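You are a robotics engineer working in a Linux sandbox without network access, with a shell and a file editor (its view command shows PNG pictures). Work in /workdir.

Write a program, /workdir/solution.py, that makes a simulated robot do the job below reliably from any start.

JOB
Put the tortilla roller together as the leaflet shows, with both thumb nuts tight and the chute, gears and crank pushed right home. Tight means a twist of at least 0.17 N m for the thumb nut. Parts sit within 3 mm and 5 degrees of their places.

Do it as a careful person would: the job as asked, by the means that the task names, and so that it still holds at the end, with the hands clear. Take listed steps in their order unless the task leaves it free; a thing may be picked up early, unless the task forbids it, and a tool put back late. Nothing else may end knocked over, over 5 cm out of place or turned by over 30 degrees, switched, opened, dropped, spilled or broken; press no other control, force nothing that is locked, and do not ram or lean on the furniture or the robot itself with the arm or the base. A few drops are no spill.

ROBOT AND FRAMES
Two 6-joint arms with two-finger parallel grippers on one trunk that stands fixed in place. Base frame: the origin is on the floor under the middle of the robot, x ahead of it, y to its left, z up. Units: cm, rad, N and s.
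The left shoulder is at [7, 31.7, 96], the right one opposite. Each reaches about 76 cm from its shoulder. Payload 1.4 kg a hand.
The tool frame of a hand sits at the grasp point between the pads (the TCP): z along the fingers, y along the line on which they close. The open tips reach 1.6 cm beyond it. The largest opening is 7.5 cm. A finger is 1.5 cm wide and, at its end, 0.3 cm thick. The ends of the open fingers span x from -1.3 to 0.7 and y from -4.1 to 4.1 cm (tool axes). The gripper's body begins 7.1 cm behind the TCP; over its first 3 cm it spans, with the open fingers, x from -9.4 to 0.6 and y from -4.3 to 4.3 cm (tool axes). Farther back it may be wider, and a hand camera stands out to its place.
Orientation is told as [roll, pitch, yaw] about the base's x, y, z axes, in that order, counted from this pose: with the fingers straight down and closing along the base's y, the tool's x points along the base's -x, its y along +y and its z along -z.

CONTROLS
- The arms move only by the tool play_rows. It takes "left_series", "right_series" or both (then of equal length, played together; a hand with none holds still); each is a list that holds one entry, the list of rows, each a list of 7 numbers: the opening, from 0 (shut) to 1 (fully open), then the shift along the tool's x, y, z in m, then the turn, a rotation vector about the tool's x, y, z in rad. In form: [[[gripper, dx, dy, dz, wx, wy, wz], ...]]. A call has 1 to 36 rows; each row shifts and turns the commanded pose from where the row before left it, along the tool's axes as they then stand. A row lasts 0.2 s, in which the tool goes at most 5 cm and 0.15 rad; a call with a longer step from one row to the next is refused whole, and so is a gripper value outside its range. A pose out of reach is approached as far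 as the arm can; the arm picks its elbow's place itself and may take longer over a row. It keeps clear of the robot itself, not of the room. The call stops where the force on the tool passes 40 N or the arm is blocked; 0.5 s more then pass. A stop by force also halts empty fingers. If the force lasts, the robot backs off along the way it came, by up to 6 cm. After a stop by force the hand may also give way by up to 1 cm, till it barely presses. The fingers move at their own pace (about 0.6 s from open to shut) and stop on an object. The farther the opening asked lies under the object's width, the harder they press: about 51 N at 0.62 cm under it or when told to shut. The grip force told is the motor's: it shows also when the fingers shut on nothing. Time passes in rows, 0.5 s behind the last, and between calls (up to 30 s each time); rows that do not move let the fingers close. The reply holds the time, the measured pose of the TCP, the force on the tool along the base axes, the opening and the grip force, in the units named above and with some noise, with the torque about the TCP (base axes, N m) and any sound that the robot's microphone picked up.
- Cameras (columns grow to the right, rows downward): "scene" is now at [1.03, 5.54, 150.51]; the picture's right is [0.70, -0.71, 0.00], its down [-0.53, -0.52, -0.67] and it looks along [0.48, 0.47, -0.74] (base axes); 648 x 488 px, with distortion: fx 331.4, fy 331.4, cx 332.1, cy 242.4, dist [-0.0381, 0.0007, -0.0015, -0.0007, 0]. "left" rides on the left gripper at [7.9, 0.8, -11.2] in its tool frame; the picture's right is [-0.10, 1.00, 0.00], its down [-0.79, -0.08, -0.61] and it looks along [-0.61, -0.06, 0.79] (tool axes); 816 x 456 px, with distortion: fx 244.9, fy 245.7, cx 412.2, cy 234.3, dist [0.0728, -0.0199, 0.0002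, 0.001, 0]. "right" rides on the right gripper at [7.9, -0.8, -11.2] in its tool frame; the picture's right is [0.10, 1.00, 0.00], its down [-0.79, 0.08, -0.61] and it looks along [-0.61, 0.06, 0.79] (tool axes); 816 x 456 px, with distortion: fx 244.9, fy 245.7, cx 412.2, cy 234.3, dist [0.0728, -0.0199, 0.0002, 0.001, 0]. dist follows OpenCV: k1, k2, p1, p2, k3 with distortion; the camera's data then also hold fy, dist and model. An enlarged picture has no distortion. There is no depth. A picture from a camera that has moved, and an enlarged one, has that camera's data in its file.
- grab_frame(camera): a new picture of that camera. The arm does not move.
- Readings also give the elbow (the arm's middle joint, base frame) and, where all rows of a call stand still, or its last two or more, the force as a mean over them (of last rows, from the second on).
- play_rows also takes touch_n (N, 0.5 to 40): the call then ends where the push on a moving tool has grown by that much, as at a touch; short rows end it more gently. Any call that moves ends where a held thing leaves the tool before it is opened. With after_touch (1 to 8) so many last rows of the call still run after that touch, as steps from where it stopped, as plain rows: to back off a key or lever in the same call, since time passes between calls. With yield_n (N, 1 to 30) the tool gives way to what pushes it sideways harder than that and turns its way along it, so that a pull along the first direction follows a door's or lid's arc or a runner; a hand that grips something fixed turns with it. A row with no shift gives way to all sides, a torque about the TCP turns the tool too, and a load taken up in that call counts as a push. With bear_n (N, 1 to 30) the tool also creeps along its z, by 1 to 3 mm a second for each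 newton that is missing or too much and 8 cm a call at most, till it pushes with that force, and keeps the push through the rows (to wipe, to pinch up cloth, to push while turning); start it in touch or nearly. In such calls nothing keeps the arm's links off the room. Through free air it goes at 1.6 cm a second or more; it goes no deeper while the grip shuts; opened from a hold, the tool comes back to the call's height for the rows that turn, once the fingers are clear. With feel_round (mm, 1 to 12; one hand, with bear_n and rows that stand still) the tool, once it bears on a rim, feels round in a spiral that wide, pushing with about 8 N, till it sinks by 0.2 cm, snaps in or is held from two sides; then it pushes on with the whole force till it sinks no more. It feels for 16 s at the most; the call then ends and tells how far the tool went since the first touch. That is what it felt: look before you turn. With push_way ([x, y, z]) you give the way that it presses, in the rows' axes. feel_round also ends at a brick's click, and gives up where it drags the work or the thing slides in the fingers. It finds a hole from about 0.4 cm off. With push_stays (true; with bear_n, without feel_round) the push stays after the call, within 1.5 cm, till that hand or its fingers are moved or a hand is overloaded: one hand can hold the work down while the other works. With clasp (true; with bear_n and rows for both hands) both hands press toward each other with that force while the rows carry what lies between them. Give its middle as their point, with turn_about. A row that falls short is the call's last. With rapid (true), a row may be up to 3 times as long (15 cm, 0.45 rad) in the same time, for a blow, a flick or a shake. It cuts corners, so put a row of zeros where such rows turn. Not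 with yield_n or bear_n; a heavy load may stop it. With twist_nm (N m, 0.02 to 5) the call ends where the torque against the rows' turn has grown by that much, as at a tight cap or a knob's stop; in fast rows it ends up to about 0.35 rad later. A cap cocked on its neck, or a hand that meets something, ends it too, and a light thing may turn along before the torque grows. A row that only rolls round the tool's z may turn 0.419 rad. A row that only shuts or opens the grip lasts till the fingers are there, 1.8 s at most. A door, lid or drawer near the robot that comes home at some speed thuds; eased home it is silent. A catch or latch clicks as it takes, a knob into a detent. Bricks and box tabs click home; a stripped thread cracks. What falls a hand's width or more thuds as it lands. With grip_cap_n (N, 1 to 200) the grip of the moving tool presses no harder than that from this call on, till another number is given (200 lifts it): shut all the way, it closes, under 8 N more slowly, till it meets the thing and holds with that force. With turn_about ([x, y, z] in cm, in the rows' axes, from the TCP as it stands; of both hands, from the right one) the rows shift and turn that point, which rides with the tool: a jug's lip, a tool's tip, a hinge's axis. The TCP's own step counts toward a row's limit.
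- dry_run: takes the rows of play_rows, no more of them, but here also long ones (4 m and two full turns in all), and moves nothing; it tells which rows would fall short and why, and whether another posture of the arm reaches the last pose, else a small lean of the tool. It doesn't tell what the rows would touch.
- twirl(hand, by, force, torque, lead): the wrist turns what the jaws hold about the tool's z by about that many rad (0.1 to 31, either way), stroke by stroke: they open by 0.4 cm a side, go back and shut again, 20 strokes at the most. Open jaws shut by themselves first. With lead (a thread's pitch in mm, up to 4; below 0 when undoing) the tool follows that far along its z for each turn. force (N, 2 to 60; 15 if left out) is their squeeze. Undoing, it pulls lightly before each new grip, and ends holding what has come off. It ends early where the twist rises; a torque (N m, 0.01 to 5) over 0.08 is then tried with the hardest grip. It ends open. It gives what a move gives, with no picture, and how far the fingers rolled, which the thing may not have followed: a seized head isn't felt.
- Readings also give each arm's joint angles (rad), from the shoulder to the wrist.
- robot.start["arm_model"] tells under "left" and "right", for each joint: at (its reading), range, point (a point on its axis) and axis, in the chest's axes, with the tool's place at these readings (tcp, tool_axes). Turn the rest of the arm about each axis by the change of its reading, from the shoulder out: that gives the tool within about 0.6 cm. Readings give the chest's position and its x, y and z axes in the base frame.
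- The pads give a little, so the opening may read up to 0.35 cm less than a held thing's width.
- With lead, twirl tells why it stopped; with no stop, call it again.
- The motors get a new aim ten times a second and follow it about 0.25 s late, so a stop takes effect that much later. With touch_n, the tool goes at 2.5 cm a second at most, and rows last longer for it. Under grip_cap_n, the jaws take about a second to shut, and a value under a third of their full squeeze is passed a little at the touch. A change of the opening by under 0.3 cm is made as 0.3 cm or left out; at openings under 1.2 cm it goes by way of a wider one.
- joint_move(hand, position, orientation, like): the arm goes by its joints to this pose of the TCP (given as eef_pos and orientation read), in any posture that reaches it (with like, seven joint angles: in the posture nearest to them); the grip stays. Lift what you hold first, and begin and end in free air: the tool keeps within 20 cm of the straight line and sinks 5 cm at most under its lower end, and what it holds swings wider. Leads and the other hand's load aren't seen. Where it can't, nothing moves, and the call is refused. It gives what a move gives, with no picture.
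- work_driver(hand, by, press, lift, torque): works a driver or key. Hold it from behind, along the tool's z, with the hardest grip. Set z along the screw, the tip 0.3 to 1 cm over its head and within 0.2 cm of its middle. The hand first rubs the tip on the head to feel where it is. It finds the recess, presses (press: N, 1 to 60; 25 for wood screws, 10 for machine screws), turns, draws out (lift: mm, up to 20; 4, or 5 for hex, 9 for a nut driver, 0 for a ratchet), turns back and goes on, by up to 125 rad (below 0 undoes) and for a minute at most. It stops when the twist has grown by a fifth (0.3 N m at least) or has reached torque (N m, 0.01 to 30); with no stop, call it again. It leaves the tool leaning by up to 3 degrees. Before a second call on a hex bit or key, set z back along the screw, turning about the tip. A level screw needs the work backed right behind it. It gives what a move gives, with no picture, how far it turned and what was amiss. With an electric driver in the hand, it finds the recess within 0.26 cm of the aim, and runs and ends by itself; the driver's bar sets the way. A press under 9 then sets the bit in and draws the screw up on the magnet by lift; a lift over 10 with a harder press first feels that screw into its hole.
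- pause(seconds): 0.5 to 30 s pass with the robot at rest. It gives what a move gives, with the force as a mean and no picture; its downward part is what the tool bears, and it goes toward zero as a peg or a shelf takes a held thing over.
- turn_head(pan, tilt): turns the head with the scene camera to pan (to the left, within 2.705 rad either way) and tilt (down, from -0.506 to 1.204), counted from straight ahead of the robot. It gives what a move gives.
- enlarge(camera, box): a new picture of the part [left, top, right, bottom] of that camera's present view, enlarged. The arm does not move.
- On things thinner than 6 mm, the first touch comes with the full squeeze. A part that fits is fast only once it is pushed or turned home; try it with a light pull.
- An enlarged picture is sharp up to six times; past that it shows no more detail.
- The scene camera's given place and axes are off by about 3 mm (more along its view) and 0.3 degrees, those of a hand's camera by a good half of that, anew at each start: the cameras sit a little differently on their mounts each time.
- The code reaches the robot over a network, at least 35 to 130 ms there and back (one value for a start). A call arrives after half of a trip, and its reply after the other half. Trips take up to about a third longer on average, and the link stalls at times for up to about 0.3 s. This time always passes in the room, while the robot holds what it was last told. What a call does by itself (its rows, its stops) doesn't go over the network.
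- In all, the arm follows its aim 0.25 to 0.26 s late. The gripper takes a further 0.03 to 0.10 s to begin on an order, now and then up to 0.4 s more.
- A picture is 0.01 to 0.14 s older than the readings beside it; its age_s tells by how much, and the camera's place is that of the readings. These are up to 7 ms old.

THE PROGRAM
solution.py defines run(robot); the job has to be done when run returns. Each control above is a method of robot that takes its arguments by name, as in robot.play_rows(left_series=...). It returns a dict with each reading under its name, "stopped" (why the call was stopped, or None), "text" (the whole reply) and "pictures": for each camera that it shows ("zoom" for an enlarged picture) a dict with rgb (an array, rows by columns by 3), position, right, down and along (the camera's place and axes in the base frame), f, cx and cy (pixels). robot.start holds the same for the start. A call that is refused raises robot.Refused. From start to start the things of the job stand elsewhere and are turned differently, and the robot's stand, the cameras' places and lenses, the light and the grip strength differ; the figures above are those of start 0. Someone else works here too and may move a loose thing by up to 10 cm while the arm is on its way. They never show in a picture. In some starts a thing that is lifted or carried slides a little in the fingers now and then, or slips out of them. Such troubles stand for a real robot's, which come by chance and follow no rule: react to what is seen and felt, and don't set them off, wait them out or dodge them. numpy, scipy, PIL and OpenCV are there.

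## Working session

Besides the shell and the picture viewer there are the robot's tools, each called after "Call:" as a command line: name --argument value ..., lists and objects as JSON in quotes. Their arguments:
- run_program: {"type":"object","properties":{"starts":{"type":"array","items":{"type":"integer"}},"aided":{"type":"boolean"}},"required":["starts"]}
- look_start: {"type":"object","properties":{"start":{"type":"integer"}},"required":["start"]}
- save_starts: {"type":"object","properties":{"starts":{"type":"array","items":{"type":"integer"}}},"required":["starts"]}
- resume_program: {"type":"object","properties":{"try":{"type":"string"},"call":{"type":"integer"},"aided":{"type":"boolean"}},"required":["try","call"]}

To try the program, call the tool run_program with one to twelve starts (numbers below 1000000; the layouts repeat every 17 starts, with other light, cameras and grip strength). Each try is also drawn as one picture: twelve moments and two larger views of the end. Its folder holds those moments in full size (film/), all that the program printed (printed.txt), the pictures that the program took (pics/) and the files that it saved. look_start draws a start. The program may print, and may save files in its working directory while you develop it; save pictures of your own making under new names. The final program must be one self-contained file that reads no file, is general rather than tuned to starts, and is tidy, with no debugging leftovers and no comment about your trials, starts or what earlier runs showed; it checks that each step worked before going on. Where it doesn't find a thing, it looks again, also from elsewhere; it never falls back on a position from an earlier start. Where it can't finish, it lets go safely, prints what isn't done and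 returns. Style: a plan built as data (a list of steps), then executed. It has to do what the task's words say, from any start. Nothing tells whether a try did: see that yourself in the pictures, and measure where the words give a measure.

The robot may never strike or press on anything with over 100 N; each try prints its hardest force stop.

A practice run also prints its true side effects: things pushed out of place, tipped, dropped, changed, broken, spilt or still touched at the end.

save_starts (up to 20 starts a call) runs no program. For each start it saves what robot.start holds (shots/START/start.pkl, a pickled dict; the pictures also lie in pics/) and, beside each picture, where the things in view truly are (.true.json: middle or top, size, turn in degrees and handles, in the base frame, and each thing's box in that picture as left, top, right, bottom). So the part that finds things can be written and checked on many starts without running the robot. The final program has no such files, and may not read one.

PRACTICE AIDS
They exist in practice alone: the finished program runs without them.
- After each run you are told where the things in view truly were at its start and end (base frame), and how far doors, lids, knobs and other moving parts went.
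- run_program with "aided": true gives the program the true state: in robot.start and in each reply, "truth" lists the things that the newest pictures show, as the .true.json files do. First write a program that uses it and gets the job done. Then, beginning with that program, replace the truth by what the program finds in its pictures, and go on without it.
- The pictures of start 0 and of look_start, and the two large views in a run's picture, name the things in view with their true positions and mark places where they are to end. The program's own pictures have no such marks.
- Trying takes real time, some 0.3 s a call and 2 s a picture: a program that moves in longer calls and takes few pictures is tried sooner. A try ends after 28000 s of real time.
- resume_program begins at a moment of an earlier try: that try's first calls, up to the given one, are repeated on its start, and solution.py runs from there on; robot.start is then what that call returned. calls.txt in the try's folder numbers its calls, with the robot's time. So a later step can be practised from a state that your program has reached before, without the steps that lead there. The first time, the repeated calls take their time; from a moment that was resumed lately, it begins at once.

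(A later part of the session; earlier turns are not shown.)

```bash
cd /workdir; cat src/a_geometry.py src/b_shape.py src/c_models.py
```

```text
import collections
import contextlib
import copy
import itertools

import cv2
import numpy as np
from scipy.sparse.csgraph import dijkstra
from scipy.spatial.transform import Rotation

# ---------------------------------------------------------------- geometry (cm, rad)

DEG = np.pi / 180
X, Y, Z = np.eye(3)


def rigid(R=None, p=(0, 0, 0)):
    M = np.eye(4)
    if R is not None:
        M[:3, :3] = R
    M[:3, 3] = p
    return M


def shift(x=0.0, y=0.0, z=0.0):
    return rigid(None, (x, y, z))


def rotation(vector):
    return cv2.Rodrigues(np.array(vector, float))[0]


def turn(axis, angle, about=(0, 0, 0)):
    R = rotation(np.multiply(axis, angle))
    return rigid(R, about - R @ about)


def turn_of(M):
    return Rotation.from_matrix(M[:3, :3]).as_rotvec()


def inverse(M):
    return rigid(M[:3, :3].T, -M[:3, :3].T @ M[:3, 3])


def moved(M, points):
    return np.asarray(points, float) @ M[:3, :3].T + M[:3, 3]


def norm(v):
    return float(np.linalg.norm(v))


def unit(v):
    return np.asarray(v, float) / max(norm(v), 1e-12)


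def wrap(angle, period=2 * np.pi):
    return (angle + period / 2) % period - period / 2


def nudge(twist, pivot=(0, 0, 0)):
    """The motion that turns by twist[3:] about the pivot and shifts by twist[:3]."""
    R = rotation(twist[3:])
    return rigid(R, pivot - R @ pivot + twist[:3])


def gap(A, B):
    """The twist about A's origin that takes pose A to pose B."""
    return np.concatenate([B[:3, 3] - A[:3, 3], turn_of(B @ inverse(A))])


def between(A, B, share):
    return nudge(gap(A, B) * share, A[:3, 3]) @ A


def heading(M):
    return np.arctan2(M[1, 0], M[0, 0])


def corners(low, high):
    return np.array([[x, y, z] for x in (low[0], high[0]) for y in (low[1], high[1]) for z in (low[2], high[2])])


# ---------------------------------------------------------------- shapes

ALONG_X = rigid(np.array([Y, Z, X]).T)


def circle(radius, count=32, centre=(0, 0), start=0.0, sweep=None):
    angles = start + (np.arange(count) * 2 * np.pi / count if sweep is None else np.linspace(0, sweep, count))
    return np.stack([np.cos(angles), np.sin(angles)], 1) * np.reshape(radius, (-1, 1)) + centre


def rectangle(x0, x1, y0, y1):
    return np.array([[x0, y0], [x1, y0], [x1, y1], [x0, y1]], float)


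def level(outline, z):
    return np.column_stack([outline, np.full(len(outline), z)])


def loft(rings, bores=(), at=np.eye(4), crease=26, paint=None):
    """A solid through counter-clockwise rings, listed from below; each bore is a list of rings too.
    Bends of more than `crease` degrees show as edges."""
    points, faces, lids = [], [], ([], [])
    for k, stack in enumerate([rings, *bores]):
        loops = []
        for ring in stack:
            loops.append(list(range(len(points), len(points) + len(ring))))
            points += list(ring[::-1] if k else ring)
        for low, high in zip(loops, loops[1:]):
            faces += [[[low[i - 1], low[i], high[i], high[i - 1]]] for i in range(len(low))]
        lids[0].append(loops[0][::-1])
        lids[1].append(loops[-1])
    return moved(at, points), faces + list(lids), crease, paint


def prism(outline, low, high, holes=(), **more):
    return loft([level(outline, low), level(outline, high)], [[level(h, low), level(h, high)] for h in holes], **more)


def lathe(profile, count=32, centre=(0, 0), **more):
    return loft([level(circle(r, count, centre), z) for r, z in profile], **more)


def block(low, high, **more):
    return prism(rectangle(low[0], high[0], low[1], high[1]), low[2], high[2], **more)


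class Shape:
    """The faces and edges of a rigid thing, as a camera would see them."""

    def __init__(self, *solids, paint='any'):
        self.paints = tuple(dict.fromkeys(solid[3] or paint for solid in solids))
        sides, creases, painted, count, face = [], [], [], 0, 0
        for points, faces, crease, own_paint in solids:
            for loops in faces:
                sides += [(count + loop[i - 1], count + loop[i], face) for loop in loops for i in range(len(loop))]
                creases.append(crease)
                painted.append(self.paints.index(own_paint or paint))
                face += 1
            count += len(points)
        self.points = np.vstack([solid[0] for solid in solids])
        self.low, self.high = self.points.min(0), self.points.max(0)
        self.sides = np.array(sides)
        self.first = np.searchsorted(self.sides[:, 2], np.arange(face))
        normals = np.add.reduceat(np.cross(self.points[self.sides[:, 0]], self.points[self.sides[:, 1]]), self.first)
        self.normals = normals / np.maximum(np.linalg.norm(normals, axis=1, keepdims=True), 1e-12)
        owner = {(a, b): f for a, b, f in sides}
        self.edges = np.array([(a, b, f, owner[b, a]) for a, b, f in sides if a < b])
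        bend = (self.normals[self.edges[:, 2]] * self.normals[self.edges[:, 3]]).sum(1)
        self.sharp = bend < np.cos(np.array(creases)[self.edges[:, 2]] * DEG)
        self.painted = np.array(painted)[self.edges[:, 2]]

    def seen_from(self, M):
        """Corners, face normals and face offsets in the camera's axes; an offset under 0 faces the camera."""
        points, normals = moved(M, self.points), self.normals @ M[:3, :3].T
        return points, normals, (normals * points[self.sides[self.first, 0]]).sum(1)

    def hides(self, M, spots):
        """Which of these spots (camera axes) lie behind the shape."""
        points, normals, offsets = self.seen_from(M)
        hidden = np.zeros(len(spots), bool)
        front = (offsets < -1e-6) & (np.minimum.reduceat(points[self.sides[:, 0], 2], self.first) > 0.3)
        if not front.any():
            return hidden
        flat = (points[:, :2] / np.maximum(points[:, 2:], 0.3)).astype(np.float32)
        rays = spots / spots[:, 2:]
        sides = self.sides[front[self.sides[:, 2]]]
        a, b = flat[sides[:, 0]], flat[sides[:, 1]]
        near = np.flatnonzero(((rays[:, :2] > a.min(0)) & (rays[:, :2] < a.max(0))).all(1))
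        u, v = rays[near, :1].astype(np.float32), rays[near, 1:2].astype(np.float32)
        rise = b[:, 1] - a[:, 1]
        slope = (b[:, 0] - a[:, 0]) / np.where(rise == 0, 1, rise)
        crossed = ((a[:, 1] > v) != (b[:, 1] > v)) & (u < a[:, 0] + (v - a[:, 1]) * slope)
        inside = np.logical_xor.reduceat(crossed, np.searchsorted(sides[:, 2], np.flatnonzero(front)), axis=1)
        depth = offsets[front] / np.minimum(rays[near] @ normals[front].T, -1e-9)
        hidden[near] = (inside & (depth < spots[near, 2:] - 0.04)).any(1)
        return hidden

    def edge_spots(self, M, view, most):
        """Evenly spread spots on the edges in view: the edge and the share along it, for each."""
        points, _, offsets = self.seen_from(M)
        one, other = offsets[self.edges[:, 2]] < 0, offsets[self.edges[:, 3]] < 0
        ahead = (points[self.edges[:, :2], 2] > 1).all(1)
        chosen = np.flatnonzero(((one != other) | (one & self.sharp)) & ahead)
        if not len(chosen):
            return chosen, np.zeros(0)
        a, b = points[self.edges[chosen, 0]], points[self.edges[chosen, 1]]
        lengths = np.minimum(np.linalg.norm(view.pixels(b) - view.pixels(a), axis=1), 2500) + 1e-9
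        ends = np.cumsum(lengths)
        marks = np.arange(1, ends[-1], 2.5)
        which = np.searchsorted(ends, marks)
        share = 1 - (ends[which] - marks) / lengths[which]
        keep = np.flatnonzero(view.shows(view.pixels(a[which] + (b - a)[which] * share[:, None]), 4))
        if len(keep) > most:
            keep = keep[np.linspace(0, len(keep) - 1, most).astype(int)]
        return chosen[which[keep]], share[keep]

    def on_edges(self, edges, share):
        a, b = self.points[self.edges[edges, 0]], self.points[self.edges[edges, 1]]
        return a + (b - a) * share[:, None], b - a


# ---------------------------------------------------------------- solids to keep clear of

def box(low, high, at=np.eye(4)):
    low, high = np.array(low, float), np.array(high, float)
    return at @ shift(*(low + high) / 2), (high - low) / 2, False


def rod(radius, low, high, centre=(0, 0), at=np.eye(4)):
    return at @ shift(*centre, (low + high) / 2), np.array([radius, radius, (high - low) / 2]), True


def placed(solids, pose):
    return [(pose @ M, half, is_round) for M, half, is_round in solids]


def skin(solids, step=1.2):
    """Points all over the surface of the solids."""
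    points = []
    for M, half, is_round in solids:
        marks = [np.linspace(-h, h, int(2 * h / step) + 2) for h in half]
        if is_round:
            ring = circle(half[0], 4 * int(half[0] / step + 2))
            own = np.vstack([level(ring, z) for z in marks[2]])
        else:
            own = np.stack(np.meshgrid(*marks), -1).reshape(-1, 3)
            own = own[(np.abs(own) > half - 1e-6).any(1)]
        points.append(moved(M, own))
    return np.vstack(points)


class Obstacles:
    def __init__(self, solids):
        poses = np.array([solid[0] for solid in solids])
        self.axes, self.centres = poses[:, :3, :3], poses[:, :3, 3]
        self.halves = np.array([solid[1] for solid in solids])
        self.round = np.array([solid[2] for solid in solids])
        self.spans = np.einsum('mij,mj->mi', np.abs(self.axes), self.halves)

    def distance(self, points, far):
        """How far each point lies from the nearest solid (below 0: inside), up to `far`."""
        flat = np.ascontiguousarray(points.reshape(-1, 3).T)
        least = np.full(flat.shape[1], far)
        low, high = flat.min(1) - far, flat.max(1) + far
        for k in np.flatnonzero(((self.centres + self.spans > low) & (self.centres - self.spans < high)).all(1)):
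            own = np.abs(self.axes[k].T @ flat - (self.centres[k] @ self.axes[k])[:, None])
            if self.round[k]:
                own[0], own[1] = np.hypot(own[0], own[1]), 0
            own -= self.halves[k][:, None]
            least = np.minimum(least, np.sqrt((np.maximum(own, 0) ** 2).sum(0)) + np.minimum(own.max(0), 0))
        return least.reshape(points.shape[:-1])


# ---------------------------------------------------------------- the machine and its parts
# The machine's axes: origin on the table between the studs, x to the crank's side, y to the back, z up.

TABLE, BOARD_TOP = 74.0, 0.8
BASE_TOP, AXLE_HEIGHT, WALL_TOP, STUD_TOP = 1.2, 9.5, 11.2, 13.4
WALL_X, STUD_X, AXLE_Y, ROD_Y, ROD_Z = 7.7, 7.8, 2.1, 5.42, 10.0
LEFT_END, RIGHT_END = 10.6, 11.0
TOOTH, RIDGE, FINGER_END = 2 * np.pi / 28, 2 * np.pi / 18, 1.55


def mirrored(half):
    half = np.array(half, float)
    return np.vstack([half, half[::-1] * [-1, 1]])


def spins(axis, count):
    return [turn(axis, 2 * np.pi * k / count) for k in range(count)]


def frame_shape():
    wall = mirrored([(7.2, BASE_TOP), (6.41, 10.8), (6.0, WALL_TOP), (AXLE_Y + 0.79, WALL_TOP), (AXLE_Y + 0.645, 10.82),
                     *circle(0.645, 9, (AXLE_Y, 9.51), 0, -np.pi), (AXLE_Y - 0.645, 10.82), (AXLE_Y - 0.79, WALL_TOP)])
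    window = np.vstack([circle(1.61, 9, (k * 2.17, 4.58), -k * np.pi / 2, np.pi) for k in (1, -1)])
    bends = [(8.21, 9.22), (-8.21, 9.22), (-8.21, -9.22), (8.21, -9.22)]
    rings = [level(np.vstack([circle(radius, 4, centre, k * np.pi / 2, np.pi / 2) for k, centre in enumerate(bends)]), z)
             for radius, z in ((0.19, 0.06), (0.27, 0.25), (0.27, 0.93), (0.19, 1.12), (0.02, BASE_TOP))]
    solids = [loft(rings, crease=180), block((-6.9, 6.2, BASE_TOP), (6.9, 6.78, 2.35))]
    for k in (-1, 1):
        solids += [prism(wall, k * WALL_X - 0.8, k * WALL_X + 0.8, [window], at=ALONG_X),
                   lathe([(0.39, -6.9), (0.39, 6.9)], 16, (k * ROD_Y, ROD_Z), at=ALONG_X, paint='any'),
                   lathe([(0.27, WALL_TOP), (0.27, 13.25), (0.17, STUD_TOP)], 16, (k * STUD_X, 0), crease=180, paint='any')]
        solids += [lathe([(0.54, BASE_TOP), (0.38, 1.4)], 16, (k * 6.0, y), crease=180) for y in (-8.4, 8.4)]
    return Shape(*solids, paint='green')


def frame_solids():
    solids = [box((-8.5, -9.5, 0), (8.5, 9.5, BASE_TOP)), box((-6.9, 6.2, 0), (6.9, 6.8, 2.4))]
    for k in (-1, 1):
        x = k * WALL_X
        solids += [box((x - 0.8, -7.19, 0), (x + 0.8, 7.19, 5)), box((x - 0.8, -6.9, 5), (x + 0.8, 6.9, 8.9)),
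                   box((x - 0.8, -6.55, 8.9), (x + 0.8, 6.55, WALL_TOP)),
                   rod(0.4, -6.9, 6.9, (k * ROD_Y, ROD_Z), ALONG_X), rod(0.3, WALL_TOP, STUD_TOP, (k * STUD_X, 0))]
    return solids


def grips(point, closing, approach, width, depths, tilts=range(-70, 71, 10), cost=0.0):
    """Ways to pinch a point: (the tool's pose, the width held, how poor a hold it is)."""
    found = []
    for depth in depths:
        for tilt in tilts:
            z = rotation(np.multiply(closing, tilt * DEG)) @ approach
            for y in (np.array(closing, float), np.negative(closing)):
                pose = rigid(np.array([np.cross(y, z), y, z]).T, point) @ shift(0.35 * depth - 0.06, 0, depth - FINGER_END)
                found.append((pose, width, cost + 0.5 * (max(depths) - depth)))
    return found


def all_round(ways, turns):
    return [(M @ pose, width, cost) for M in turns for pose, width, cost in ways]


class Kind:
    """A kind of part: its looks, its bulk, how it can be held and can lie, and which turns leave it the same."""

    def __init__(self, name, colour, shape, solids, ways, rests, alike=(np.eye(4),), axle=None):
        self.name, self.colour, self.shape, self.solids, self.alike, self.axle = name, colour, shape, solids, np.array(alike), axle
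        self.skin = skin(solids)
        self.core = np.array([moved(M, share * half * (np.arange(3) == half.argmax())) for M, half, _ in solids for share in (-0.6, 0, 0.6)])
        self.middle, self.size = (shape.low + shape.high) / 2, (shape.high - shape.low).max()
        self.grips, self.widths, self.costs = (np.array([way[k] for way in ways]) for k in range(3))
        self.rests = [shift(z=-moved(M, self.skin)[:, 2].min()) @ M @ shift(*-self.middle * [1, 1, 0]) for M in rests]


FULL_TURN = range(0, 360, 10)
UPRIGHT = np.eye(4)


def chute():
    wall = np.array([(-7.25, 0), (7.25, 0), (7.25, 5.8), (5.25, 5.8), (-7.25, 1.8)])
    slide = np.array([(-7.25, 0), (7.25, 5.0), (7.25, 5.3), (-7.25, 0.3)])
    shape = Shape(prism(wall, 6.4, 6.7, at=ALONG_X), prism(wall, -6.7, -6.4, at=ALONG_X),
                  prism(slide, -6.4, 6.4, at=ALONG_X, paint='any'), paint='green')
    slope = shift(0, -7.25, 0) @ turn(X, np.arctan2(5, 14.5))
    solids, ways = [box((-6.4, 0.1, 0), (6.4, 15.3, 0.28), slope)], []
    for x in (-6.55, 6.55):
        solids += [box((x - 0.15, 0.55, 0), (x + 0.15, 13.7, 1.6), slope), box((x - 0.15, -7.25, 0), (x + 0.15, 0, 1.8)),
                   box((x - 0.15, -1, 0), (x + 0.15, 7.25, 3.8)), box((x - 0.15, 5.25, 3.8), (x + 0.15, 7.25, 5.8))]
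        for y in (-4, -2.5, -1):
            ways += grips((x, y, 3.55 + 0.33 * y), X, -Z, 0.3, (0.55, 0.3), cost=-0.1 * y)
    return Kind('chute', 'any', shape, solids, ways, [UPRIGHT])


def square_end(end):
    """The chamfered square at the left end of a roller."""
    rings = [level(rectangle(-half, half, -half, half), x) for half, x in ((0.295, -end), (0.425, 0.14 - end), (0.425, -8.6))]
    return [loft(rings, at=ALONG_X), lathe([(0.6, -8.6), (0.6, -6.7)], 24, at=ALONG_X)]


def roller(name, right_end, square_right):
    solids = [lathe([(1.87, -6.7), (2.0, -6.57), (2.0, 6.57), (1.87, 6.7)], 48, at=ALONG_X), *square_end(LEFT_END)]
    if square_right:
        solids += [(moved(turn(Z, np.pi), solid[0]), *solid[1:]) for solid in square_end(right_end)]
    else:
        solids.append(lathe([(0.6, 6.7), (0.6, right_end)], 24, at=ALONG_X))
    bulk = [rod(2.0, -6.7, 6.7, at=ALONG_X), rod(0.55, -LEFT_END, right_end, at=ALONG_X)]
    ways = grips((0, 0, 0), Y, -Z, 4.0, (1.0, 0.6), range(-50, 51, 10))
    ways += [way for x in (-7.9, 7.9) for way in grips((x, 0, 0), Y, -Z, 1.2, (0.9,), range(-40, 41, 10), 10)]
    return Kind(name, 'pale', Shape(*solids), bulk, ways, [UPRIGHT], spins(X, 36), X)


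def bar():
    pegs = [((-0.8, y - 0.6, 0), (0.8, y + 0.6, 1)) for y in (-AXLE_Y, AXLE_Y)]
    shape = Shape(prism(rectangle(-0.9, 0.9, -4, 4), 1, 2, [circle(0.34, 20)]),
                  *[block(*peg, paint='brass') for peg in pegs], paint='green')
    solids = [box((-0.9, -4, 1), (0.9, 4, 2))] + [box(*peg) for peg in pegs]
    ways = grips((0, 0, 1.55), X, -Z, 1.8, (0.5, 0.3), FULL_TURN) + grips((0, 1.5, 1.55), X, -Z, 1.8, (0.5, 0.3, 0.1), FULL_TURN, 0.2)
    ways += grips((0, 3, 1.55), X, -Z, 1.8, (0.5,), FULL_TURN, 2)
    return Kind('bar', 'green', shape, solids, ways, [UPRIGHT, turn(Y, np.pi / 2), turn(Y, np.pi)], spins(Z, 2))


def nut():
    knurl = prism(circle(np.tile([1.2, 1.153], 18), 36), 0.5, 1.6, [circle(0.315, 16)], crease=60)
    shape = Shape(knurl, lathe([(0.81, 0), (0.81, 0.5)], paint='brass'))
    ways = grips((0, 0, 1.05), Y, -Z, 2.3, (0.6, 0.4), range(-175, 180, 5))
    return Kind('nut', 'any', shape, [rod(1.15, 0, 1.6)], ways, [UPRIGHT, turn(X, np.pi), turn(X, np.pi / 2)], spins(Z, 18), Z)


def gear():
    angles = (np.arange(28)[:, None] + 0.14 + np.array([-0.37, -0.14, 0.14, 0.37])).ravel() * TOOTH
    teeth = np.stack([np.cos(angles), np.sin(angles)], 1) * np.tile([1.95, 2.24, 2.24, 1.95], 28)[:, None]
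    shape = Shape(prism(teeth, -0.8, 0.8, [rectangle(-0.475, 0.475, -0.475, 0.475)], at=ALONG_X), paint='brass')
    ways = grips((0, 0, 1.3), X, -Z, 1.6, (0.7, 0.45), (0,)) + grips((0, 0, 0), Y, -Z, 4.0, (0.6,), range(0, 91, 10), 0.6)
    ways += grips((0.45, 0, 0), Y, -Z, 4.0, (0.6, 0.3), range(-30, 91, 10), 0.8)
    alike = [M @ flip for M in spins(X, 4) for flip in spins(Z, 2)]
    return Kind('gear', 'gold', shape, [rod(2.0, -0.8, 0.8, at=ALONG_X)], all_round(ways, spins(X, 48)[:12]),
                [UPRIGHT, turn(Y, np.pi / 2)], alike, X)


def crank():
    end = (0, -6.6)
    shape = Shape(prism(circle(1.09), 0, 2.2, [rectangle(-0.455, 0.455, -0.455, 0.455)], at=ALONG_X),
                  block((0.2, -0.69, -5.75), (1.2, 0.69, -0.85)), lathe([(1.07, 0.2), (1.07, 1.2)], 32, end, at=ALONG_X),
                  lathe([(0.9, 1.2), (1.09, 1.8), (1.09, 6.0), (0.78, 6.6)], 32, end, at=ALONG_X, paint='brass'), paint='green')
    solids = [rod(1.1, 0, 2.2, at=ALONG_X), box((0.2, -0.7, -6.6), (1.2, 0.7, 0)), rod(1.1, 0.2, 6.6, end, ALONG_X)]
    ways = grips((0.7, 0, -2.4), X, Y, 1.0, (0.8,), FULL_TURN) + grips((0.7, 0, -3.4), X, Y, 1.0, (0.8,), FULL_TURN, 0.2)
    return Kind('crank', 'green', shape, solids, ways, [turn(X, np.pi / 2), turn(X, -np.pi / 2)])


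def hopper():
    plate = mirrored([(4.3, 2.5), (4.3, 0), (4.92, 0), (4.92, 1.2), (5.88, 1.2), (5.88, 0), (6.4, 0), (6.4, 3), (3.04, 3), (5.35, 7.8)])
    wall = np.array([(2.48, 2.5), (2.8, 2.5), (5.35, 7.8), (5.03, 7.8)])
    lean = shift(0, 2.64, 2.5) @ turn(X, -np.arctan2(2.55, 5.3))
    shape = Shape(*[solid for M in spins(Z, 2) for solid in (prism(plate, 6.1, 6.4, at=M @ ALONG_X), prism(wall, -6.1, 6.1, at=M @ ALONG_X))])
    half = [box((-6.4, -0.15, 0), (6.4, 0.15, 5.9), lean), box((6.1, -4, 2.5), (6.4, 4, 5.5)), box((6.1, -5, 5.5), (6.4, 5, 7.8)),
            box((6.1, -6.4, 0), (6.4, -4.3, 3)), box((6.1, 4.3, 0), (6.4, 6.4, 3))]
    ways = all_round(grips((0, 0, 4.9), Y, -Z, 0.3, (1.0,), range(-60, 61, 10)), [lean])
    ways += [way for y in (-2, 0, 2) for way in grips((6.25, y, 6.8), X, -Z, 0.3, (1.0,), cost=0.3 + 0.2 * abs(y))]
    return Kind('hopper', 'pale', shape, [solid for M in spins(Z, 2) for solid in placed(half, M)], ways, [UPRIGHT], spins(Z, 2))


def board():
    blocks = [((-11.5, -10.2, 0), (11.5, 10.2, BOARD_TOP))]
    blocks += [((-6.5, k * y - 0.25, BOARD_TOP), (6.5, k * y + 0.25, 1.4)) for y in (1.9, 5.27, 9.07) for k in (-1, 1)]
    shape = Shape(*[block(*one) for one in blocks], paint='brass')
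    return Kind('board', 'brass', shape, [box(*one) for one in blocks], [], [UPRIGHT], spins(Z, 2))


def leaflet():
    sheet, lean = ((-20.4, 0, 0.1), (20.4, 0.3, 31)), turn(X, -20 * DEG)
    return Kind('leaflet', 'any', Shape(block(*sheet, at=lean)), [box((-21, -0.3, 0), (21, 1, 32), lean), box((-21, 0, 0), (21, 14, 3))], [], [UPRIGHT])


GEAR_BLANK = Shape(lathe([(2.17, -0.8), (2.17, 0.8)], at=ALONG_X))
STUB = Shape(lathe([(0.6, -8.6), (0.6, -8.5)], 24, at=ALONG_X), square_end(LEFT_END)[0])
BOARD, LEAFLET = board(), leaflet()
FRAME, FRAME_SOLIDS = frame_shape(), frame_solids()
CHUTE, BAR, NUT, GEAR, CRANK, HOPPER = chute(), bar(), nut(), gear(), crank(), hopper()
PLAIN, FORMING = roller('plain roller', 10.0, False), roller('forming roller', RIGHT_END, True)


# ---------------------------------------------------------------- the hand, in the tool's axes

FINGER = np.array([(-6.5, -7.6, 0.45, 2.5), (-5.0, -6.3, 0.39, 2.1), (-1.1, -3.05, 0.11, 0.67), (FINGER_END, -0.5, 0.0, 0.27)])
FINGER_EDGE = 0.6


def hand_shape(opening, with_body=True):
    """FINGER's rows give, from base to tip: z, the x of the sloping edge, the set-back of the pad and the thickness."""
    fingers = [loft([level(rectangle(x, FINGER_EDGE, *sorted(k * (opening / 2 + back + np.array([0, thick])))), z)
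                     for z, x, back, thick in FINGER[0 if with_body else 1:]]) for k in (-1, 1)]
    return Shape(*fingers, *[block((-9.4, -6.5, -9.5), (0.7, 6.5, -6.5))] * with_body)


def hand_balls():
    """Balls that fill the shut hand: x, y, z, radius, and the way each goes as the hand opens."""
    balls = []
    for z in (1.42, 0.95, 0.35, -0.35, -1.1, -2.0, -3.0, -4.2, -5.5, -6.7):
        x, back, thick = (np.interp(z, FINGER[:, 0], FINGER[:, k]) for k in (1, 2, 3))
        radius = thick / 2
        across = np.linspace(x + radius, FINGER_EDGE - radius, int((FINGER_EDGE - x) / (0.45 + 1.2 * radius)) + 1)
        balls += [(u, k * (back + radius), z, radius, k) for u in across for k in (-1, 1)]
    balls += [(x, y, -8.3, 1.6, 0) for x in (-8.2, -5.7, -3.1, -0.6) for y in (-3.2, -1.1, 1.1, 3.2)]
    balls += [(-4.44, 0, -12, 3.5, 0), (-4.44, 0, -15, 3.5, 0), (-8.2, 0, -10.5, 2.3, 0), (8.5, 0, -12.2, 2.8, 0)]
    return np.array(balls + [(x, 0, -12.6, 1.6, 0) for x in (0, 2, 4, 6)])


HAND = hand_balls()
```

```bash
cd /workdir; cat src/d_vision.py src/e_arm.py
```

```text
# ---------------------------------------------------------------- fitting shapes to pictures

def camera_pose(picture):
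    u, _, v = np.linalg.svd(np.array([picture['right'], picture['down'], picture['along']], float).T)
    return rigid(u @ v, picture['position'])


def behind_balls(spots, centres, radii):
    """Which spots the balls hide from the origin."""
    ranges = np.linalg.norm(spots, axis=1, keepdims=True)
    along = spots / ranges @ centres.T
    return (((centres ** 2).sum(1) - along ** 2 < radii ** 2) & (along < ranges) & (along > 0)).any(1)


class View:
    """A picture without distortion, its camera's pose, and the (shape, pose) pairs and balls that may block it."""

    def __init__(self, picture, pose=None, blocked_by=()):
        self.pose = camera_pose(picture) if pose is None else pose
        self.blocked_by, self.balls = list(blocked_by), None
        self.focal = np.array([picture['f'], picture.get('fy', picture['f'])], float)
        self.centre = np.array([picture['cx'], picture['cy']], float)
        rgb = np.ascontiguousarray(picture['rgb'])
        if 'dist' in picture:
            K = np.array([[self.focal[0], 0, self.centre[0]], [0, self.focal[1], self.centre[1]], [0, 0, 1]])
            maps = cv2.initUndistortRectifyMap(K, np.array(picture['dist'], float), None, K, rgb.shape[1::-1], cv2.CV_32FC1)
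            rgb = cv2.remap(rgb, *maps, cv2.INTER_CUBIC, borderMode=cv2.BORDER_REPLICATE)
        self.rgb = rgb
        self.size = np.array(rgb.shape[1::-1])
        self.smooth = cv2.GaussianBlur(rgb.astype(np.float32), (0, 0), 0.7)
        opponents = np.float32([[0.5, 0.5, 0.5], [1.3, -1.3, 0], [0.6, 0.6, -1.2]])
        self.tones = cv2.transform(np.sqrt(self.smooth + 8) * 22, opponents)
        self.slopes, self.paints = {}, {}

    def paint(self, name):
        """How far each pixel has this paint's colour, from 0 to 1."""
        if name not in self.paints:
            red, green, blue = cv2.split(cv2.GaussianBlur(self.smooth, (0, 0), 0.7) + 4)
            greenness, warmth = (green - red) / (green + red), (red - blue) / (red + blue)
            share = {'green': (greenness - 0.05) / 0.07, 'brass': (warmth - 0.25) / 0.12, 'gold': (warmth - 0.5) / 0.12,
                     'pale': np.minimum((0.35 - warmth) / 0.1, (0.1 - greenness) / 0.05), 'any': np.ones_like(red)}[name]
            self.paints[name] = np.clip(share, 0, 1)
        return self.paints[name]

    def pixels(self, spots):
        return spots[..., :2] / np.maximum(spots[..., 2:], 0.1) * self.focal + self.centre

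    def project(self, points):
        return self.pixels(moved(inverse(self.pose), points))

    def on_plane(self, pixels, height):
        flat = (np.asarray(pixels, float) - self.centre) / self.focal
        rays = np.concatenate([flat, np.ones_like(flat[..., :1])], -1) @ self.pose[:3, :3].T
        return self.pose[:3, 3] + rays * (height - self.pose[2, 3]) / rays[..., 2:]

    def shows(self, pixels, border=0):
        return ((pixels >= border) & (pixels <= self.size - 1 - border)).all(-1)

    def unbounded(self):
        """The same view with nothing in the way."""
        view = copy.copy(self)
        view.blocked_by, view.balls = [], None
        return view

    def stencil(self, paint, size):
        """The same view, showing nothing but the patches of this paint, with gaps of `size` pixels closed."""
        view, disc = copy.copy(self), cv2.getStructuringElement(cv2.MORPH_ELLIPSE, (int(size) | 1,) * 2)
        patches = cv2.morphologyEx(self.paint(paint), cv2.MORPH_CLOSE, disc)
        view.tones, view.slopes = cv2.merge([cv2.GaussianBlur(patches, (0, 0), size / 8) * 60] * 3), {}
        return view

    def edge_maps(self, step, paint):
        """How clearly an edge of this paint runs through each pixel, for eight directions, at one pixel in `step`."""
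        if (step, paint) not in self.slopes:
            small, painted = (cv2.resize(image, None, fx=1 / step, fy=1 / step, interpolation=cv2.INTER_AREA)
                              for image in (self.tones, self.paint(paint)))
            gx, gy = (cv2.Sobel(small, cv2.CV_32F, *way, scale=1 / 8) for way in ((1, 0), (0, 1)))
            xx, yy, xy = (gx * gx).sum(2), (gy * gy).sum(2), (gx * gy).sum(2)
            size = np.sqrt(xx + yy) + 1e-6
            strength = size ** 2 / (size ** 2 + 7 ** 2) * cv2.dilate(painted, np.ones((3, 3), np.uint8))
            maps = [strength * np.maximum(((xx - yy) * np.cos(a) + 2 * xy * np.sin(a)) / size ** 2, 0) ** 3
                    for a in np.arange(8) * np.pi / 4]
            maps = [cv2.GaussianBlur(m, (0, 0), 0.8) - cv2.GaussianBlur(m, (0, 0), 5) for m in np.float32(maps)]
            self.slopes[step, paint] = np.pad(np.array(maps), ((0, 0), (1, 1), (1, 1)))
        return self.slopes[step, paint]


class Outline:
    """The visible edge spots of a shape in one view, and the picture's edges near them."""

    def __init__(self, shape, pose, view, most=700):
        self.view, self.paints, self.to_camera = view, shape.paints, inverse(view.pose)
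        M = self.to_camera @ pose
        edges, share = shape.edge_spots(M, view, most)
        spots = moved(M, shape.on_edges(edges, share)[0])
        clear = ~shape.hides(M, spots)
        for other, place in view.blocked_by:
            clear[clear] = ~other.hides(self.to_camera @ place, spots[clear])
        if view.balls is not None:
            clear &= ~behind_balls(spots, moved(self.to_camera, view.balls[0]), view.balls[1])
        self.edges, self.share = edges[clear], share[clear]
        self.painted = shape.painted[self.edges]
        self.points, ways = shape.on_edges(self.edges, self.share)
        self.pixels = self.at(pose)
        along = view.pixels(moved(M, self.points + ways * 0.01)) - self.pixels
        self.along = along / np.maximum(np.linalg.norm(along, axis=1, keepdims=True), 1e-12)
        self.across = self.along[:, ::-1] * [1, -1]
        self.ways = np.round(np.arctan2(self.across[:, 1], self.across[:, 0]) * 8 / np.pi).astype(int) % 8

    def at(self, pose):
        return self.view.pixels(moved(self.to_camera @ pose, self.points))

    def agreement(self, pixels, step):
        """The mean edge strength under the spots, for a stack of places of them."""
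        cell = np.floor((pixels + 0.5) / step).astype(int) + 1
        total = 0
        for k, paint in enumerate(self.paints):
            maps, own = self.view.edge_maps(step, paint), self.painted == k
            columns, rows = np.clip(cell[..., own, 0], 0, maps.shape[2] - 1), np.clip(cell[..., own, 1], 0, maps.shape[1] - 1)
            total = total + maps[self.ways[own], rows, columns].sum(-1)
        return total / max(len(self.ways), 1)

    def search(self, reach):
        """Finds the strongest few edges across each spot."""
        steps = np.arange(-reach - 2, reach + 3, dtype=np.float32)
        line = self.pixels[:, None] + self.across[:, None] * steps[:, None]
        profile = sum(cv2.remap(self.view.tones, np.float32(line + self.along[:, None] * k), None, cv2.INTER_LINEAR,
                                borderMode=cv2.BORDER_REPLICATE) for k in (-3, -1.5, 0, 1.5, 3)) / 5
        slope = np.linalg.norm(profile[:, 2:] - profile[:, :-2], axis=2) / 2
        before, here, after = slope[:, :-2], slope[:, 1:-1], slope[:, 2:]
        painted = np.choose(self.painted[:, None], [cv2.remap(self.view.paint(name), np.float32(line), None, cv2.INTER_LINEAR)
                                                    for name in self.paints])
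        peaks = np.where((here > before) & (here >= after) & (here > 2.5), here, 0) * np.maximum(painted[:, :-4], painted[:, 4:])
        places = steps[2:-2] + 0.5 * (before - after) / np.minimum(before - 2 * here + after, -1e-6)
        best = np.argsort(-peaks, axis=1)[:, :4]
        peaks = np.take_along_axis(peaks, best, 1)
        self.offsets = np.where(peaks > 0, np.take_along_axis(places, best, 1), 1e3)
        self.strengths = peaks ** 2 / (peaks ** 2 + 7 ** 2) * np.sqrt(peaks / np.maximum(peaks[:, :1], 1e-6))

    def support(self):
        """How strong an edge runs right through each spot, from 0 to 1."""
        self.search(3)
        return (self.strengths * np.exp(-0.5 * (self.offsets / 0.9) ** 2)).max(1)

    def slide(self, pose):
        return ((self.at(pose) - self.pixels) * self.across).sum(1)

    def pull(self, slide, blur):
        """How far each spot should slide to meet its edge, and how surely."""
        apart = self.offsets - slide[:, None]
        likely = self.strengths * np.exp(-0.5 * (apart / blur) ** 2)
        total = likely.sum(1) + 1e-9
        return (likely * apart).sum(1) / total, total / (total + 0.1)


def leeway(pose, shifts, turns, axes=None):
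    """The twists (columns, one sigma each) by which a pose may be wrong, along the given axes."""
    axes = np.eye(3) if axes is None else axes[:3, :3]
    return np.block([[axes * np.broadcast_to(shifts, 3), np.zeros((3, 3))],
                     [np.zeros((3, 3)), axes * np.broadcast_to(turns, 3)]])


class Fit:
    """The pose of a shape that best meets the edges in the views, starting from a guess.
    `match` is the share of its outline that is met, `weakest` that share in the direction where it is least."""

    def __init__(self, shape, guess, views, doubt, reach=None, pivot=None, most=700):
        self.shape, self.guess, self.views, self.doubt, self.most = shape, guess, views, doubt, most
        self.pivot = moved(guess, (shape.low + shape.high) / 2) if pivot is None else pivot
        self.state, self.firmness = np.zeros(doubt.shape[1]), np.eye(doubt.shape[1])
        self.match, self.weakest, self.count = 0.0, 0.0, 0
        if reach is None:
            scale = max(view.focal[0] / norm(view.pose[:3, 3] - self.pivot) for view in views)
            reach = 3 * scale * max(np.linalg.norm(doubt[:3], 2), np.linalg.norm(doubt[3:], 2) * norm(shape.high - shape.low) / 4)
        for step, needed, span in ((8, 70, 200), (4, 24, 70), (2, 7, 16)):
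            if reach > needed:
                self.sweep(min(reach, span), step)
                reach = 2.5 * step
        for span, blurs in ((10, (5, 4, 3)), (6, (2.5, 2, 1.5)), (3, (1.2, 1, 0.8))):
            if span <= max(reach, 3) * 2:
                self.settle(span, blurs)
        self.pose = self.pose_at(self.state)
        self.spread = doubt @ np.linalg.inv(self.firmness) @ doubt.T

    def pose_at(self, state):
        return nudge(self.doubt @ state, self.pivot) @ self.guess

    def outlines(self, most):
        found = [Outline(self.shape, self.pose_at(self.state), view, most) for view in self.views]
        return [outline for outline in found if len(outline.points) >= 8]

    def nudged(self):
        return [self.pose_at(self.state + step) for step in np.eye(len(self.state)) * 1e-3]

    def sweep(self, reach, step):
        """Tries the three ways in which the doubt moves the outline most, on a grid."""
        outlines = self.outlines(250)
        if not outlines:
            return
        rates = [np.stack([o.at(pose) - o.pixels for pose in self.nudged()], -1) * 1e3 for o in outlines]
        stacked = np.concatenate(rates).reshape(-1, len(self.state))
        _, sizes, ways = np.linalg.svd(stacked, full_matrices=False)
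        sizes = sizes[:3] / np.sqrt(len(stacked) / 2)
        spans = [np.arange(-n, n + 1) * step / size for size in sizes for n in [int(min(reach, 3.5 * size) / step)]]
        grid = np.stack(np.meshgrid(*spans), -1).reshape(-1, len(spans))
        states = grid[(grid ** 2).sum(1) < 14] @ ways[:len(spans)]
        score = sum(o.agreement(o.pixels + np.einsum('nak,gk->gna', rate, states, optimize=True), step) * len(o.points)
                    for o, rate in zip(outlines, rates))
        self.state = self.state + states[np.argmax(score * np.exp(-0.02 * ((states + self.state) ** 2).sum(1)))]

    def settle(self, span, blurs):
        outlines = self.outlines(self.most)
        self.count = sum(len(o.points) for o in outlines)
        if not outlines:
            return
        for outline in outlines:
            outline.search(span)
        rates = np.concatenate([np.stack([o.slide(pose) for pose in self.nudged()], 1) * 1e3 for o in outlines])
        worth = np.concatenate([np.full(len(o.points), min(0.4, 120 / len(o.points))) for o in outlines])
        for blur in np.repeat(blurs, 3):
            pose = self.pose_at(self.state)
            pull, sure = (np.concatenate(x) for x in zip(*(o.pull(o.slide(pose), blur) for o in outlines)))
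            weighted = rates.T * sure * worth / max(blur / 2, 0.6) ** 2
            self.firmness = weighted @ rates + np.eye(len(self.state))
            self.state = self.state + 1.3 * np.linalg.solve(self.firmness, weighted @ pull - self.state)
        across = np.concatenate([o.across for o in outlines])
        self.match = float(sure.mean())
        self.weakest = np.linalg.eigvals(np.linalg.solve(across.T @ across + np.eye(2), across.T * sure @ across)).real.min()


# ---------------------------------------------------------------- the arms

SIDES = {'left': 1, 'right': -1}
WIDEST = 7.5
UPPER_ARM, FOREARM, FOREARM_BEND, WRIST_LINK = 26.405, 25.22, 0.2397, 7.4
WRIST_TO_TCP = np.array([4.44, 0, 16.62])
JOINT_AXES = (2, 1, 1, 1, 0, 2)
JOINT_STEPS = ((2, 0, 0), (0, 0, UPPER_ARM), (-FOREARM * np.sin(FOREARM_BEND), 0, FOREARM * np.cos(FOREARM_BEND)),
               (0, 0, WRIST_LINK), (0, 0, 0), WRIST_TO_TCP)
LOWEST = np.array([-2.5, -1.536, FOREARM_BEND + 0.2, -1.536, -1.536, -2.059])
HIGHEST = np.array([2.5, 2.059, 3.054, 1.536, 1.536, 2.059])
JOINT_LEVERS = np.array([45, 45, 35, 22, 17, 12])
LINK_BALLS = ([(2, (0, 0, 0), 5.5), (3, (0, 0, 0), 5.2), (4, (0, 0, 0), 4.0), (4, (-5.5, 0, 0), 4.6)]
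              + [(2, np.multiply(JOINT_STEPS[2], share), 4.8) for share in (0.25, 0.5, 0.75)])
LINK_RADII = np.array([ball[2] for ball in LINK_BALLS])


def links(side, angles):
    """The poses of the six links and of the tool, for a stack of joint angles."""
    angles = np.asarray(angles, float)
    M, poses = shift(6, 30 * side, 96), []
    for k, axis in enumerate(JOINT_AXES):
        a, b = (axis + 1) % 3, (axis + 2) % 3
        joint = np.tile(np.eye(4), angles.shape[:-1] + (1, 1))
        joint[..., a, a] = joint[..., b, b] = np.cos(angles[..., k])
        joint[..., b, a], joint[..., a, b] = np.sin(angles[..., k]), -np.sin(angles[..., k])
        poses.append(M @ joint)
        M = poses[-1] @ shift(*JOINT_STEPS[k])
    return poses + [M]


def angles_for(side, poses):
    """The joint angles for a stack of tool poses; out of reach, the elbow comes out straight."""
    R = poses[..., :3, :3]
    wrist = poses[..., :3, 3] - R @ WRIST_TO_TCP - [6, 30 * side, 96]
    swing = np.arctan2(wrist[..., 1], wrist[..., 0])
    cos, sin = np.cos(swing)[..., None], np.sin(swing)[..., None]
    outward, across = cos * R[..., 0, :] + sin * R[..., 1, :], cos * R[..., 1, :] - sin * R[..., 0, :]
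    pitch = np.arctan2(outward[..., 2], R[..., 2, 2]) % (2 * np.pi)
    reach = np.hypot(wrist[..., 0], wrist[..., 1]) - 2 - WRIST_LINK * np.sin(pitch)
    height = wrist[..., 2] - WRIST_LINK * np.cos(pitch)
    fold = np.arccos(np.clip((reach ** 2 + height ** 2 - UPPER_ARM ** 2 - FOREARM ** 2) / (2 * UPPER_ARM * FOREARM), -1, 1))
    shoulder = np.arctan2(reach, height) - np.arctan2(FOREARM * np.sin(fold), UPPER_ARM + FOREARM * np.cos(fold))
    return np.stack([swing, shoulder, fold + FOREARM_BEND, pitch - shoulder - fold - FOREARM_BEND,
                     np.arcsin(np.clip(-across[..., 2], -1, 1)), np.arctan2(across[..., 0], across[..., 1])], -1)


def eased(count):
    """Shares of a way, from its first step to its end, that start and stop gently."""
    pace = np.minimum(np.minimum(np.arange(1, count + 1), np.arange(count, 0, -1)), 3)
    return np.cumsum(pace) / pace.sum()


def zoom_box(view, points, least):
    pixels = view.project(points)
    low, high = np.clip(pixels.min(0), 0, view.size), np.clip(pixels.max(0), 0, view.size)
    half = view.size / 2 * np.clip(((high - low) / view.size).max(), least, 1)
    middle = np.clip((low + high) / 2, half, view.size - half)
    return [int(round(v)) for v in (*(middle - half), *(middle + half))]


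class Link:
    """The robot's controls, and its newest readings."""

    def __init__(self, robot):
        self.robot, self.readings = robot, dict(robot.start)

    def call(self, control, **arguments):
        reply = getattr(self.robot, control)(**arguments)
        self.readings.update(reply)
        return reply


class Arm:
    """One arm, steered by where its hand truly is. The errors of its readings are learnt from its camera's views
    of the frame: those of its stand, of its joints' zeros, their sag, and their play, which moving renews."""

    STAND, ZEROS, SAG, PLAY, WOBBLE = slice(0, 6), slice(6, 12), slice(12, 14), slice(14, 20), slice(20, 26)
    SIZES = np.array([0.3, 0.3, 0.2, 0.003, 0.003, 0.005, 0.015, 0.035, 0.035, 0.035, 0.035, 0.05, 0.008, 0.008]
                     + [0.0015, 0.003, 0.003, 0.004, 0.006, 0.008] + [0.03] * 3 + [0.001] * 3)
    BACKLASH = 0.0021
    TRAIL = np.array([0.0008, 0.0015, 0.0015, 0.003, 0.003, 0.0026])

    def __init__(self, link, name):
        self.link, self.name, self.side = link, name, SIDES[name]
        self.errors, self.spread = np.zeros(len(self.SIZES)), np.diag(self.SIZES ** 2)
        self.lens = View(link.robot.start['pictures'][name])
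        self.mount = inverse(self.reading) @ self.lens.pose
        self.asked, self.lag, self.ways = self.opening, 0.0, np.zeros(6)
        self.home = self.angles

    def told(self, what):
        return self.link.readings[f'{self.name}_{what}']

    @property
    def reading(self):
        return rigid(Rotation.from_euler('xyz', self.told('orientation')).as_matrix() * [-1, 1, -1], self.told('eef_pos'))

    @property
    def opening(self):
        return self.told('opening')

    @property
    def force(self):
        return np.array(self.told('wrist_force'), float)

    @property
    def pose(self):
        return self.true_pose(self.reading, self.errors)

    @property
    def angles(self):
        return angles_for(self.side, self.pose)

    def true_pose(self, reading, errors):
        angles = angles_for(self.side, reading)
        upper, lower = np.sin(angles[1]), np.sin(angles[1] + angles[2] - FOREARM_BEND)
        angles = angles + errors[self.ZEROS] + errors[self.PLAY]
        angles[:3] += [self.lag, *errors[self.SAG] * [upper + lower - 1.5, lower - 1]]
        return nudge(errors[self.STAND], (50, 0, TABLE)) @ links(self.side, angles)[-1] @ nudge(errors[self.WOBBLE])

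    def reading_for(self, pose):
        reading = pose
        for _ in range(4):
            reading = reading @ inverse(self.true_pose(reading, self.errors)) @ pose
        return reading

    def slack(self, angles):
        """How far the joints stay from their limits."""
        read = angles - self.errors[self.ZEROS]
        return np.minimum(read - LOWEST, HIGHEST - read).min(-1)

    def balls(self, angles, opening):
        """Centres and radii of the balls that fill the hand and the forearm, for a stack of joint angles."""
        poses = links(self.side, angles)
        hand = HAND[:, :3] + np.multiply.outer(np.multiply.outer(opening, HAND[:, 4] / 2), Y)
        hand = hand @ np.swapaxes(poses[-1][..., :3, :3], -1, -2) + poses[-1][..., None, :3, 3]
        rest = np.stack([poses[k][..., :3, :] @ np.append(point, 1) for k, point, _ in LINK_BALLS], -2)
        return np.concatenate([hand, rest], -2), np.concatenate([HAND[:, 3], LINK_RADII])

    def silhouette(self, angles, opening):
        """The same balls with those of the upper arm, for one set of joint angles."""
        centres, radii = self.balls(angles, opening)
        upper_arm = np.linspace(*(M[:3, 3] for M in links(self.side, angles)[1:3]), 6)
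        return np.vstack([centres, upper_arm]), np.append(radii, np.full(6, 5.0))

    def solids(self):
        centres, radii = self.balls(self.angles, self.opening)
        hand = [box((-9.5, -6.5, -15), (0.7, 6.5, FINGER_END), self.pose), box((0, -2.5, -14.5), (10.5, 2.5, -10), self.pose)]
        return hand + [rod(r, -r, r, at=shift(*c)) for c, r in zip(centres[len(HAND):], radii[len(HAND):])]

    # ---- seeing

    def look(self, points, least=0.17):
        camera = self.pose @ self.mount
        self.lens.pose = camera
        picture = self.link.call('enlarge', camera=self.name, box=zoom_box(self.lens, points, least))['pictures']['zoom']
        return View(picture, camera, [(hand_shape(self.opening), self.pose)])

    def check_mount(self):
        """Finds how the camera sits, from the fingers that it sees."""
        fingers = hand_shape(self.opening, with_body=False)
        view = self.look(moved(self.pose, corners((-3, -5.5, -5), (1, 5.5, 3))))
        view.pose, view.blocked_by = self.mount, []
        fit = Fit(fingers, np.eye(4), [view], leeway(np.eye(4), 0.18, 0.003))
        if fit.match > 0.4:
            self.mount = inverse(fit.pose) @ self.mount

    def camera_rates(self, errors, pivot):
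        """How the camera's pose changes, as a twist about the pivot, with each error."""
        reading = self.reading
        back = inverse(self.true_pose(reading, errors))
        changes = [self.true_pose(reading, errors + step) @ back for step in np.diag(self.SIZES) * 0.01]
        return np.array([np.concatenate([moved(M, pivot) - pivot, turn_of(M)]) for M in changes]).T / (self.SIZES * 0.01)

    def doubt(self, pivot):
        rates = self.camera_rates(self.errors, pivot)
        return np.linalg.cholesky(rates @ self.spread @ rates.T)

    def learn(self, pose, spread, pivot):
        """Takes in a measured pose of the tool, whose own errors are twists about the pivot."""
        errors = self.errors
        for _ in range(3):
            rates = self.camera_rates(errors, pivot)
            M = pose @ inverse(self.true_pose(self.reading, errors))
            miss = np.concatenate([moved(M, pivot) - pivot, turn_of(M)]) + rates @ (errors - self.errors)
            gain = self.spread @ rates.T @ np.linalg.inv(rates @ self.spread @ rates.T + spread)
            errors = self.errors + gain @ miss
        self.errors, self.spread = errors, self.spread - gain @ rates @ self.spread
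        self.spread = (self.spread + self.spread.T) / 2

    def forget(self, travel):
        keep = np.ones(len(self.SIZES))
        keep[self.PLAY] = np.exp(-travel / 0.3 - travel.max() / 1.5)
        keep[self.WOBBLE] = 0.7 * np.exp(-travel.max() / 0.1)
        self.errors = self.errors * keep
        self.spread = self.spread * np.outer(keep, keep) + np.diag((1 - keep ** 2) * self.SIZES ** 2)

    # ---- moving

    def play(self, poses, openings=None, **options):
        """Plays one row for each of these true poses, leading each joint by as much as it trails.
        Returns why it stopped early, if it did."""
        openings = [self.asked] * len(poses) if openings is None else openings
        angles = angles_for(self.side, np.array([self.pose, *poses]))
        self.forget(np.abs(np.diff(angles, axis=0)).sum(0))
        targets, rows, first_ways = [self.reading], [], self.ways
        for pose, step in zip(poses, np.diff(angles, axis=0)):
            self.ways = np.sign(step) + (self.ways - np.sign(step)) * np.exp(-np.abs(step) / 0.005)
            if abs(step[0]) > 0.0008:
                self.lag = -self.BACKLASH * np.sign(step[0])
            aim = angles_for(self.side, self.reading_for(pose))
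            targets.append(links(self.side, aim + self.TRAIL * (self.ways - first_ways))[-1])
        for start, end, opening in zip(targets, targets[1:], openings):
            step = inverse(start) @ end
            count = int(max(norm(step[:3, 3]) / 4.9, norm(turn_of(step)) / 0.147) / (3 if options.get('rapid') else 1)) + 1
            for k in range(count):
                part = inverse(between(start, end, k / count)) @ between(start, end, (k + 1) / count)
                rows.append([float(np.clip(opening / WIDEST, 0, 1)), *map(float, part[:3, 3] / 100), *map(float, turn_of(part))])
        for first in range(0, len(rows), 36):
            self.asked = rows[first:first + 36][-1][0] * WIDEST
            stopped = self.link.call('play_rows', **{self.name + '_series': [rows[first:first + 36]]}, **options)['stopped']
            if stopped:
                return stopped
        overshoot = angles_for(self.side, self.reading)[0] - aim[0]
        if overshoot * self.lag > 0:
            self.lag = np.clip(self.lag - overshoot / 2, -self.BACKLASH, self.BACKLASH)
        return None

    def line(self, start, end, pace):
        twist = gap(start, end)
        count = int(np.ceil(max(norm(twist[:3]) / pace, norm(twist[3:]) / min(pace / 15, 0.12), 0.1)))
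        return [between(start, end, share) for share in eased(count + 2 * (count > 2))]

    def glide(self, target, pace=1.0, **options):
        """Goes straight to the target, by `pace` cm a row."""
        return self.play(self.line(self.pose, target, pace), **options)

    def home_in(self, target, within=0.15, tries=2, **options):
        """Goes to the target and makes up for what the joints' friction holds back. Returns why it was stopped, if it was."""
        for _ in range(tries):
            miss = gap(self.pose, target)
            if norm(miss[:3]) < within and norm(miss[3:]) < within / 6:
                break
            if stopped := self.glide(target, **options):
                return stopped
        return None

    def follow(self, corners_, pace=3.5):
        """Goes through these joint angles."""
        fine = np.concatenate([np.linspace(a, b, 40) for a, b in zip(corners_, corners_[1:])])
        tools = links(self.side, fine)[-1]
        shifts = np.linalg.norm(np.diff(tools[:, :3, 3], axis=0), axis=1) / pace
        turns = np.linalg.norm(np.diff(tools[:, :3, :3], axis=0), axis=(1, 2)) / np.sqrt(2) / 0.13
        marks = np.append(0, np.cumsum(np.maximum(shifts, turns) + 1e-9))
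        steps = eased(int(marks[-1]) + 3) * marks[-1]
        return self.play(links(self.side, np.stack([np.interp(steps, marks, column) for column in fine.T], 1))[-1])

    def bear(self, way, force, rows=6, **options):
        """Creeps along the way till the tool pushes with this force."""
        step = np.diff(angles_for(self.side, np.array([self.pose, shift(*way) @ self.pose])), axis=0)[0]
        self.forget(np.abs(step))
        self.ways, self.lag = np.tanh(step / 0.005), -self.BACKLASH * np.tanh(step[0] / 0.005)
        return self.link.call('play_rows', **{self.name + '_series': [[[self.asked / WIDEST] + [0.0] * 6] * rows]}, bear_n=force,
                              push_way=[float(v) for v in way @ self.pose[:3, :3]], **options)['stopped']

    def grip(self, opening, **options):
        self.asked = float(np.clip(opening, 0, WIDEST))
        rows = [[self.asked / WIDEST] + [0.0] * 6] * 2
        self.link.call('play_rows', **{self.name + '_series': [rows]}, **options)


class Head:
    """The scene camera, turned toward the work."""

    def __init__(self, link):
        self.link, self.correction = link, np.eye(4)
        self.lens = View(link.robot.start['pictures']['scene'])

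    def face(self, point):
        way = point - self.lens.pose[:3, 3]
        self.link.call('turn_head', pan=float(np.arctan2(way[1], way[0])), tilt=float(min(np.arctan2(-way[2], norm(way[:2])), 1.2)))
        self.lens, self.correction = View(self.link.call('grab_frame', camera='scene')['pictures']['scene']), np.eye(4)

    def correct(self, motion):
        self.correction, self.lens.pose = motion @ self.correction, motion @ self.lens.pose

    def look(self, points, least=0.17):
        picture = self.link.call('enlarge', camera='scene', box=zoom_box(self.lens, points, least))['pictures']['zoom']
        return View(picture, self.correction @ camera_pose(picture))
```

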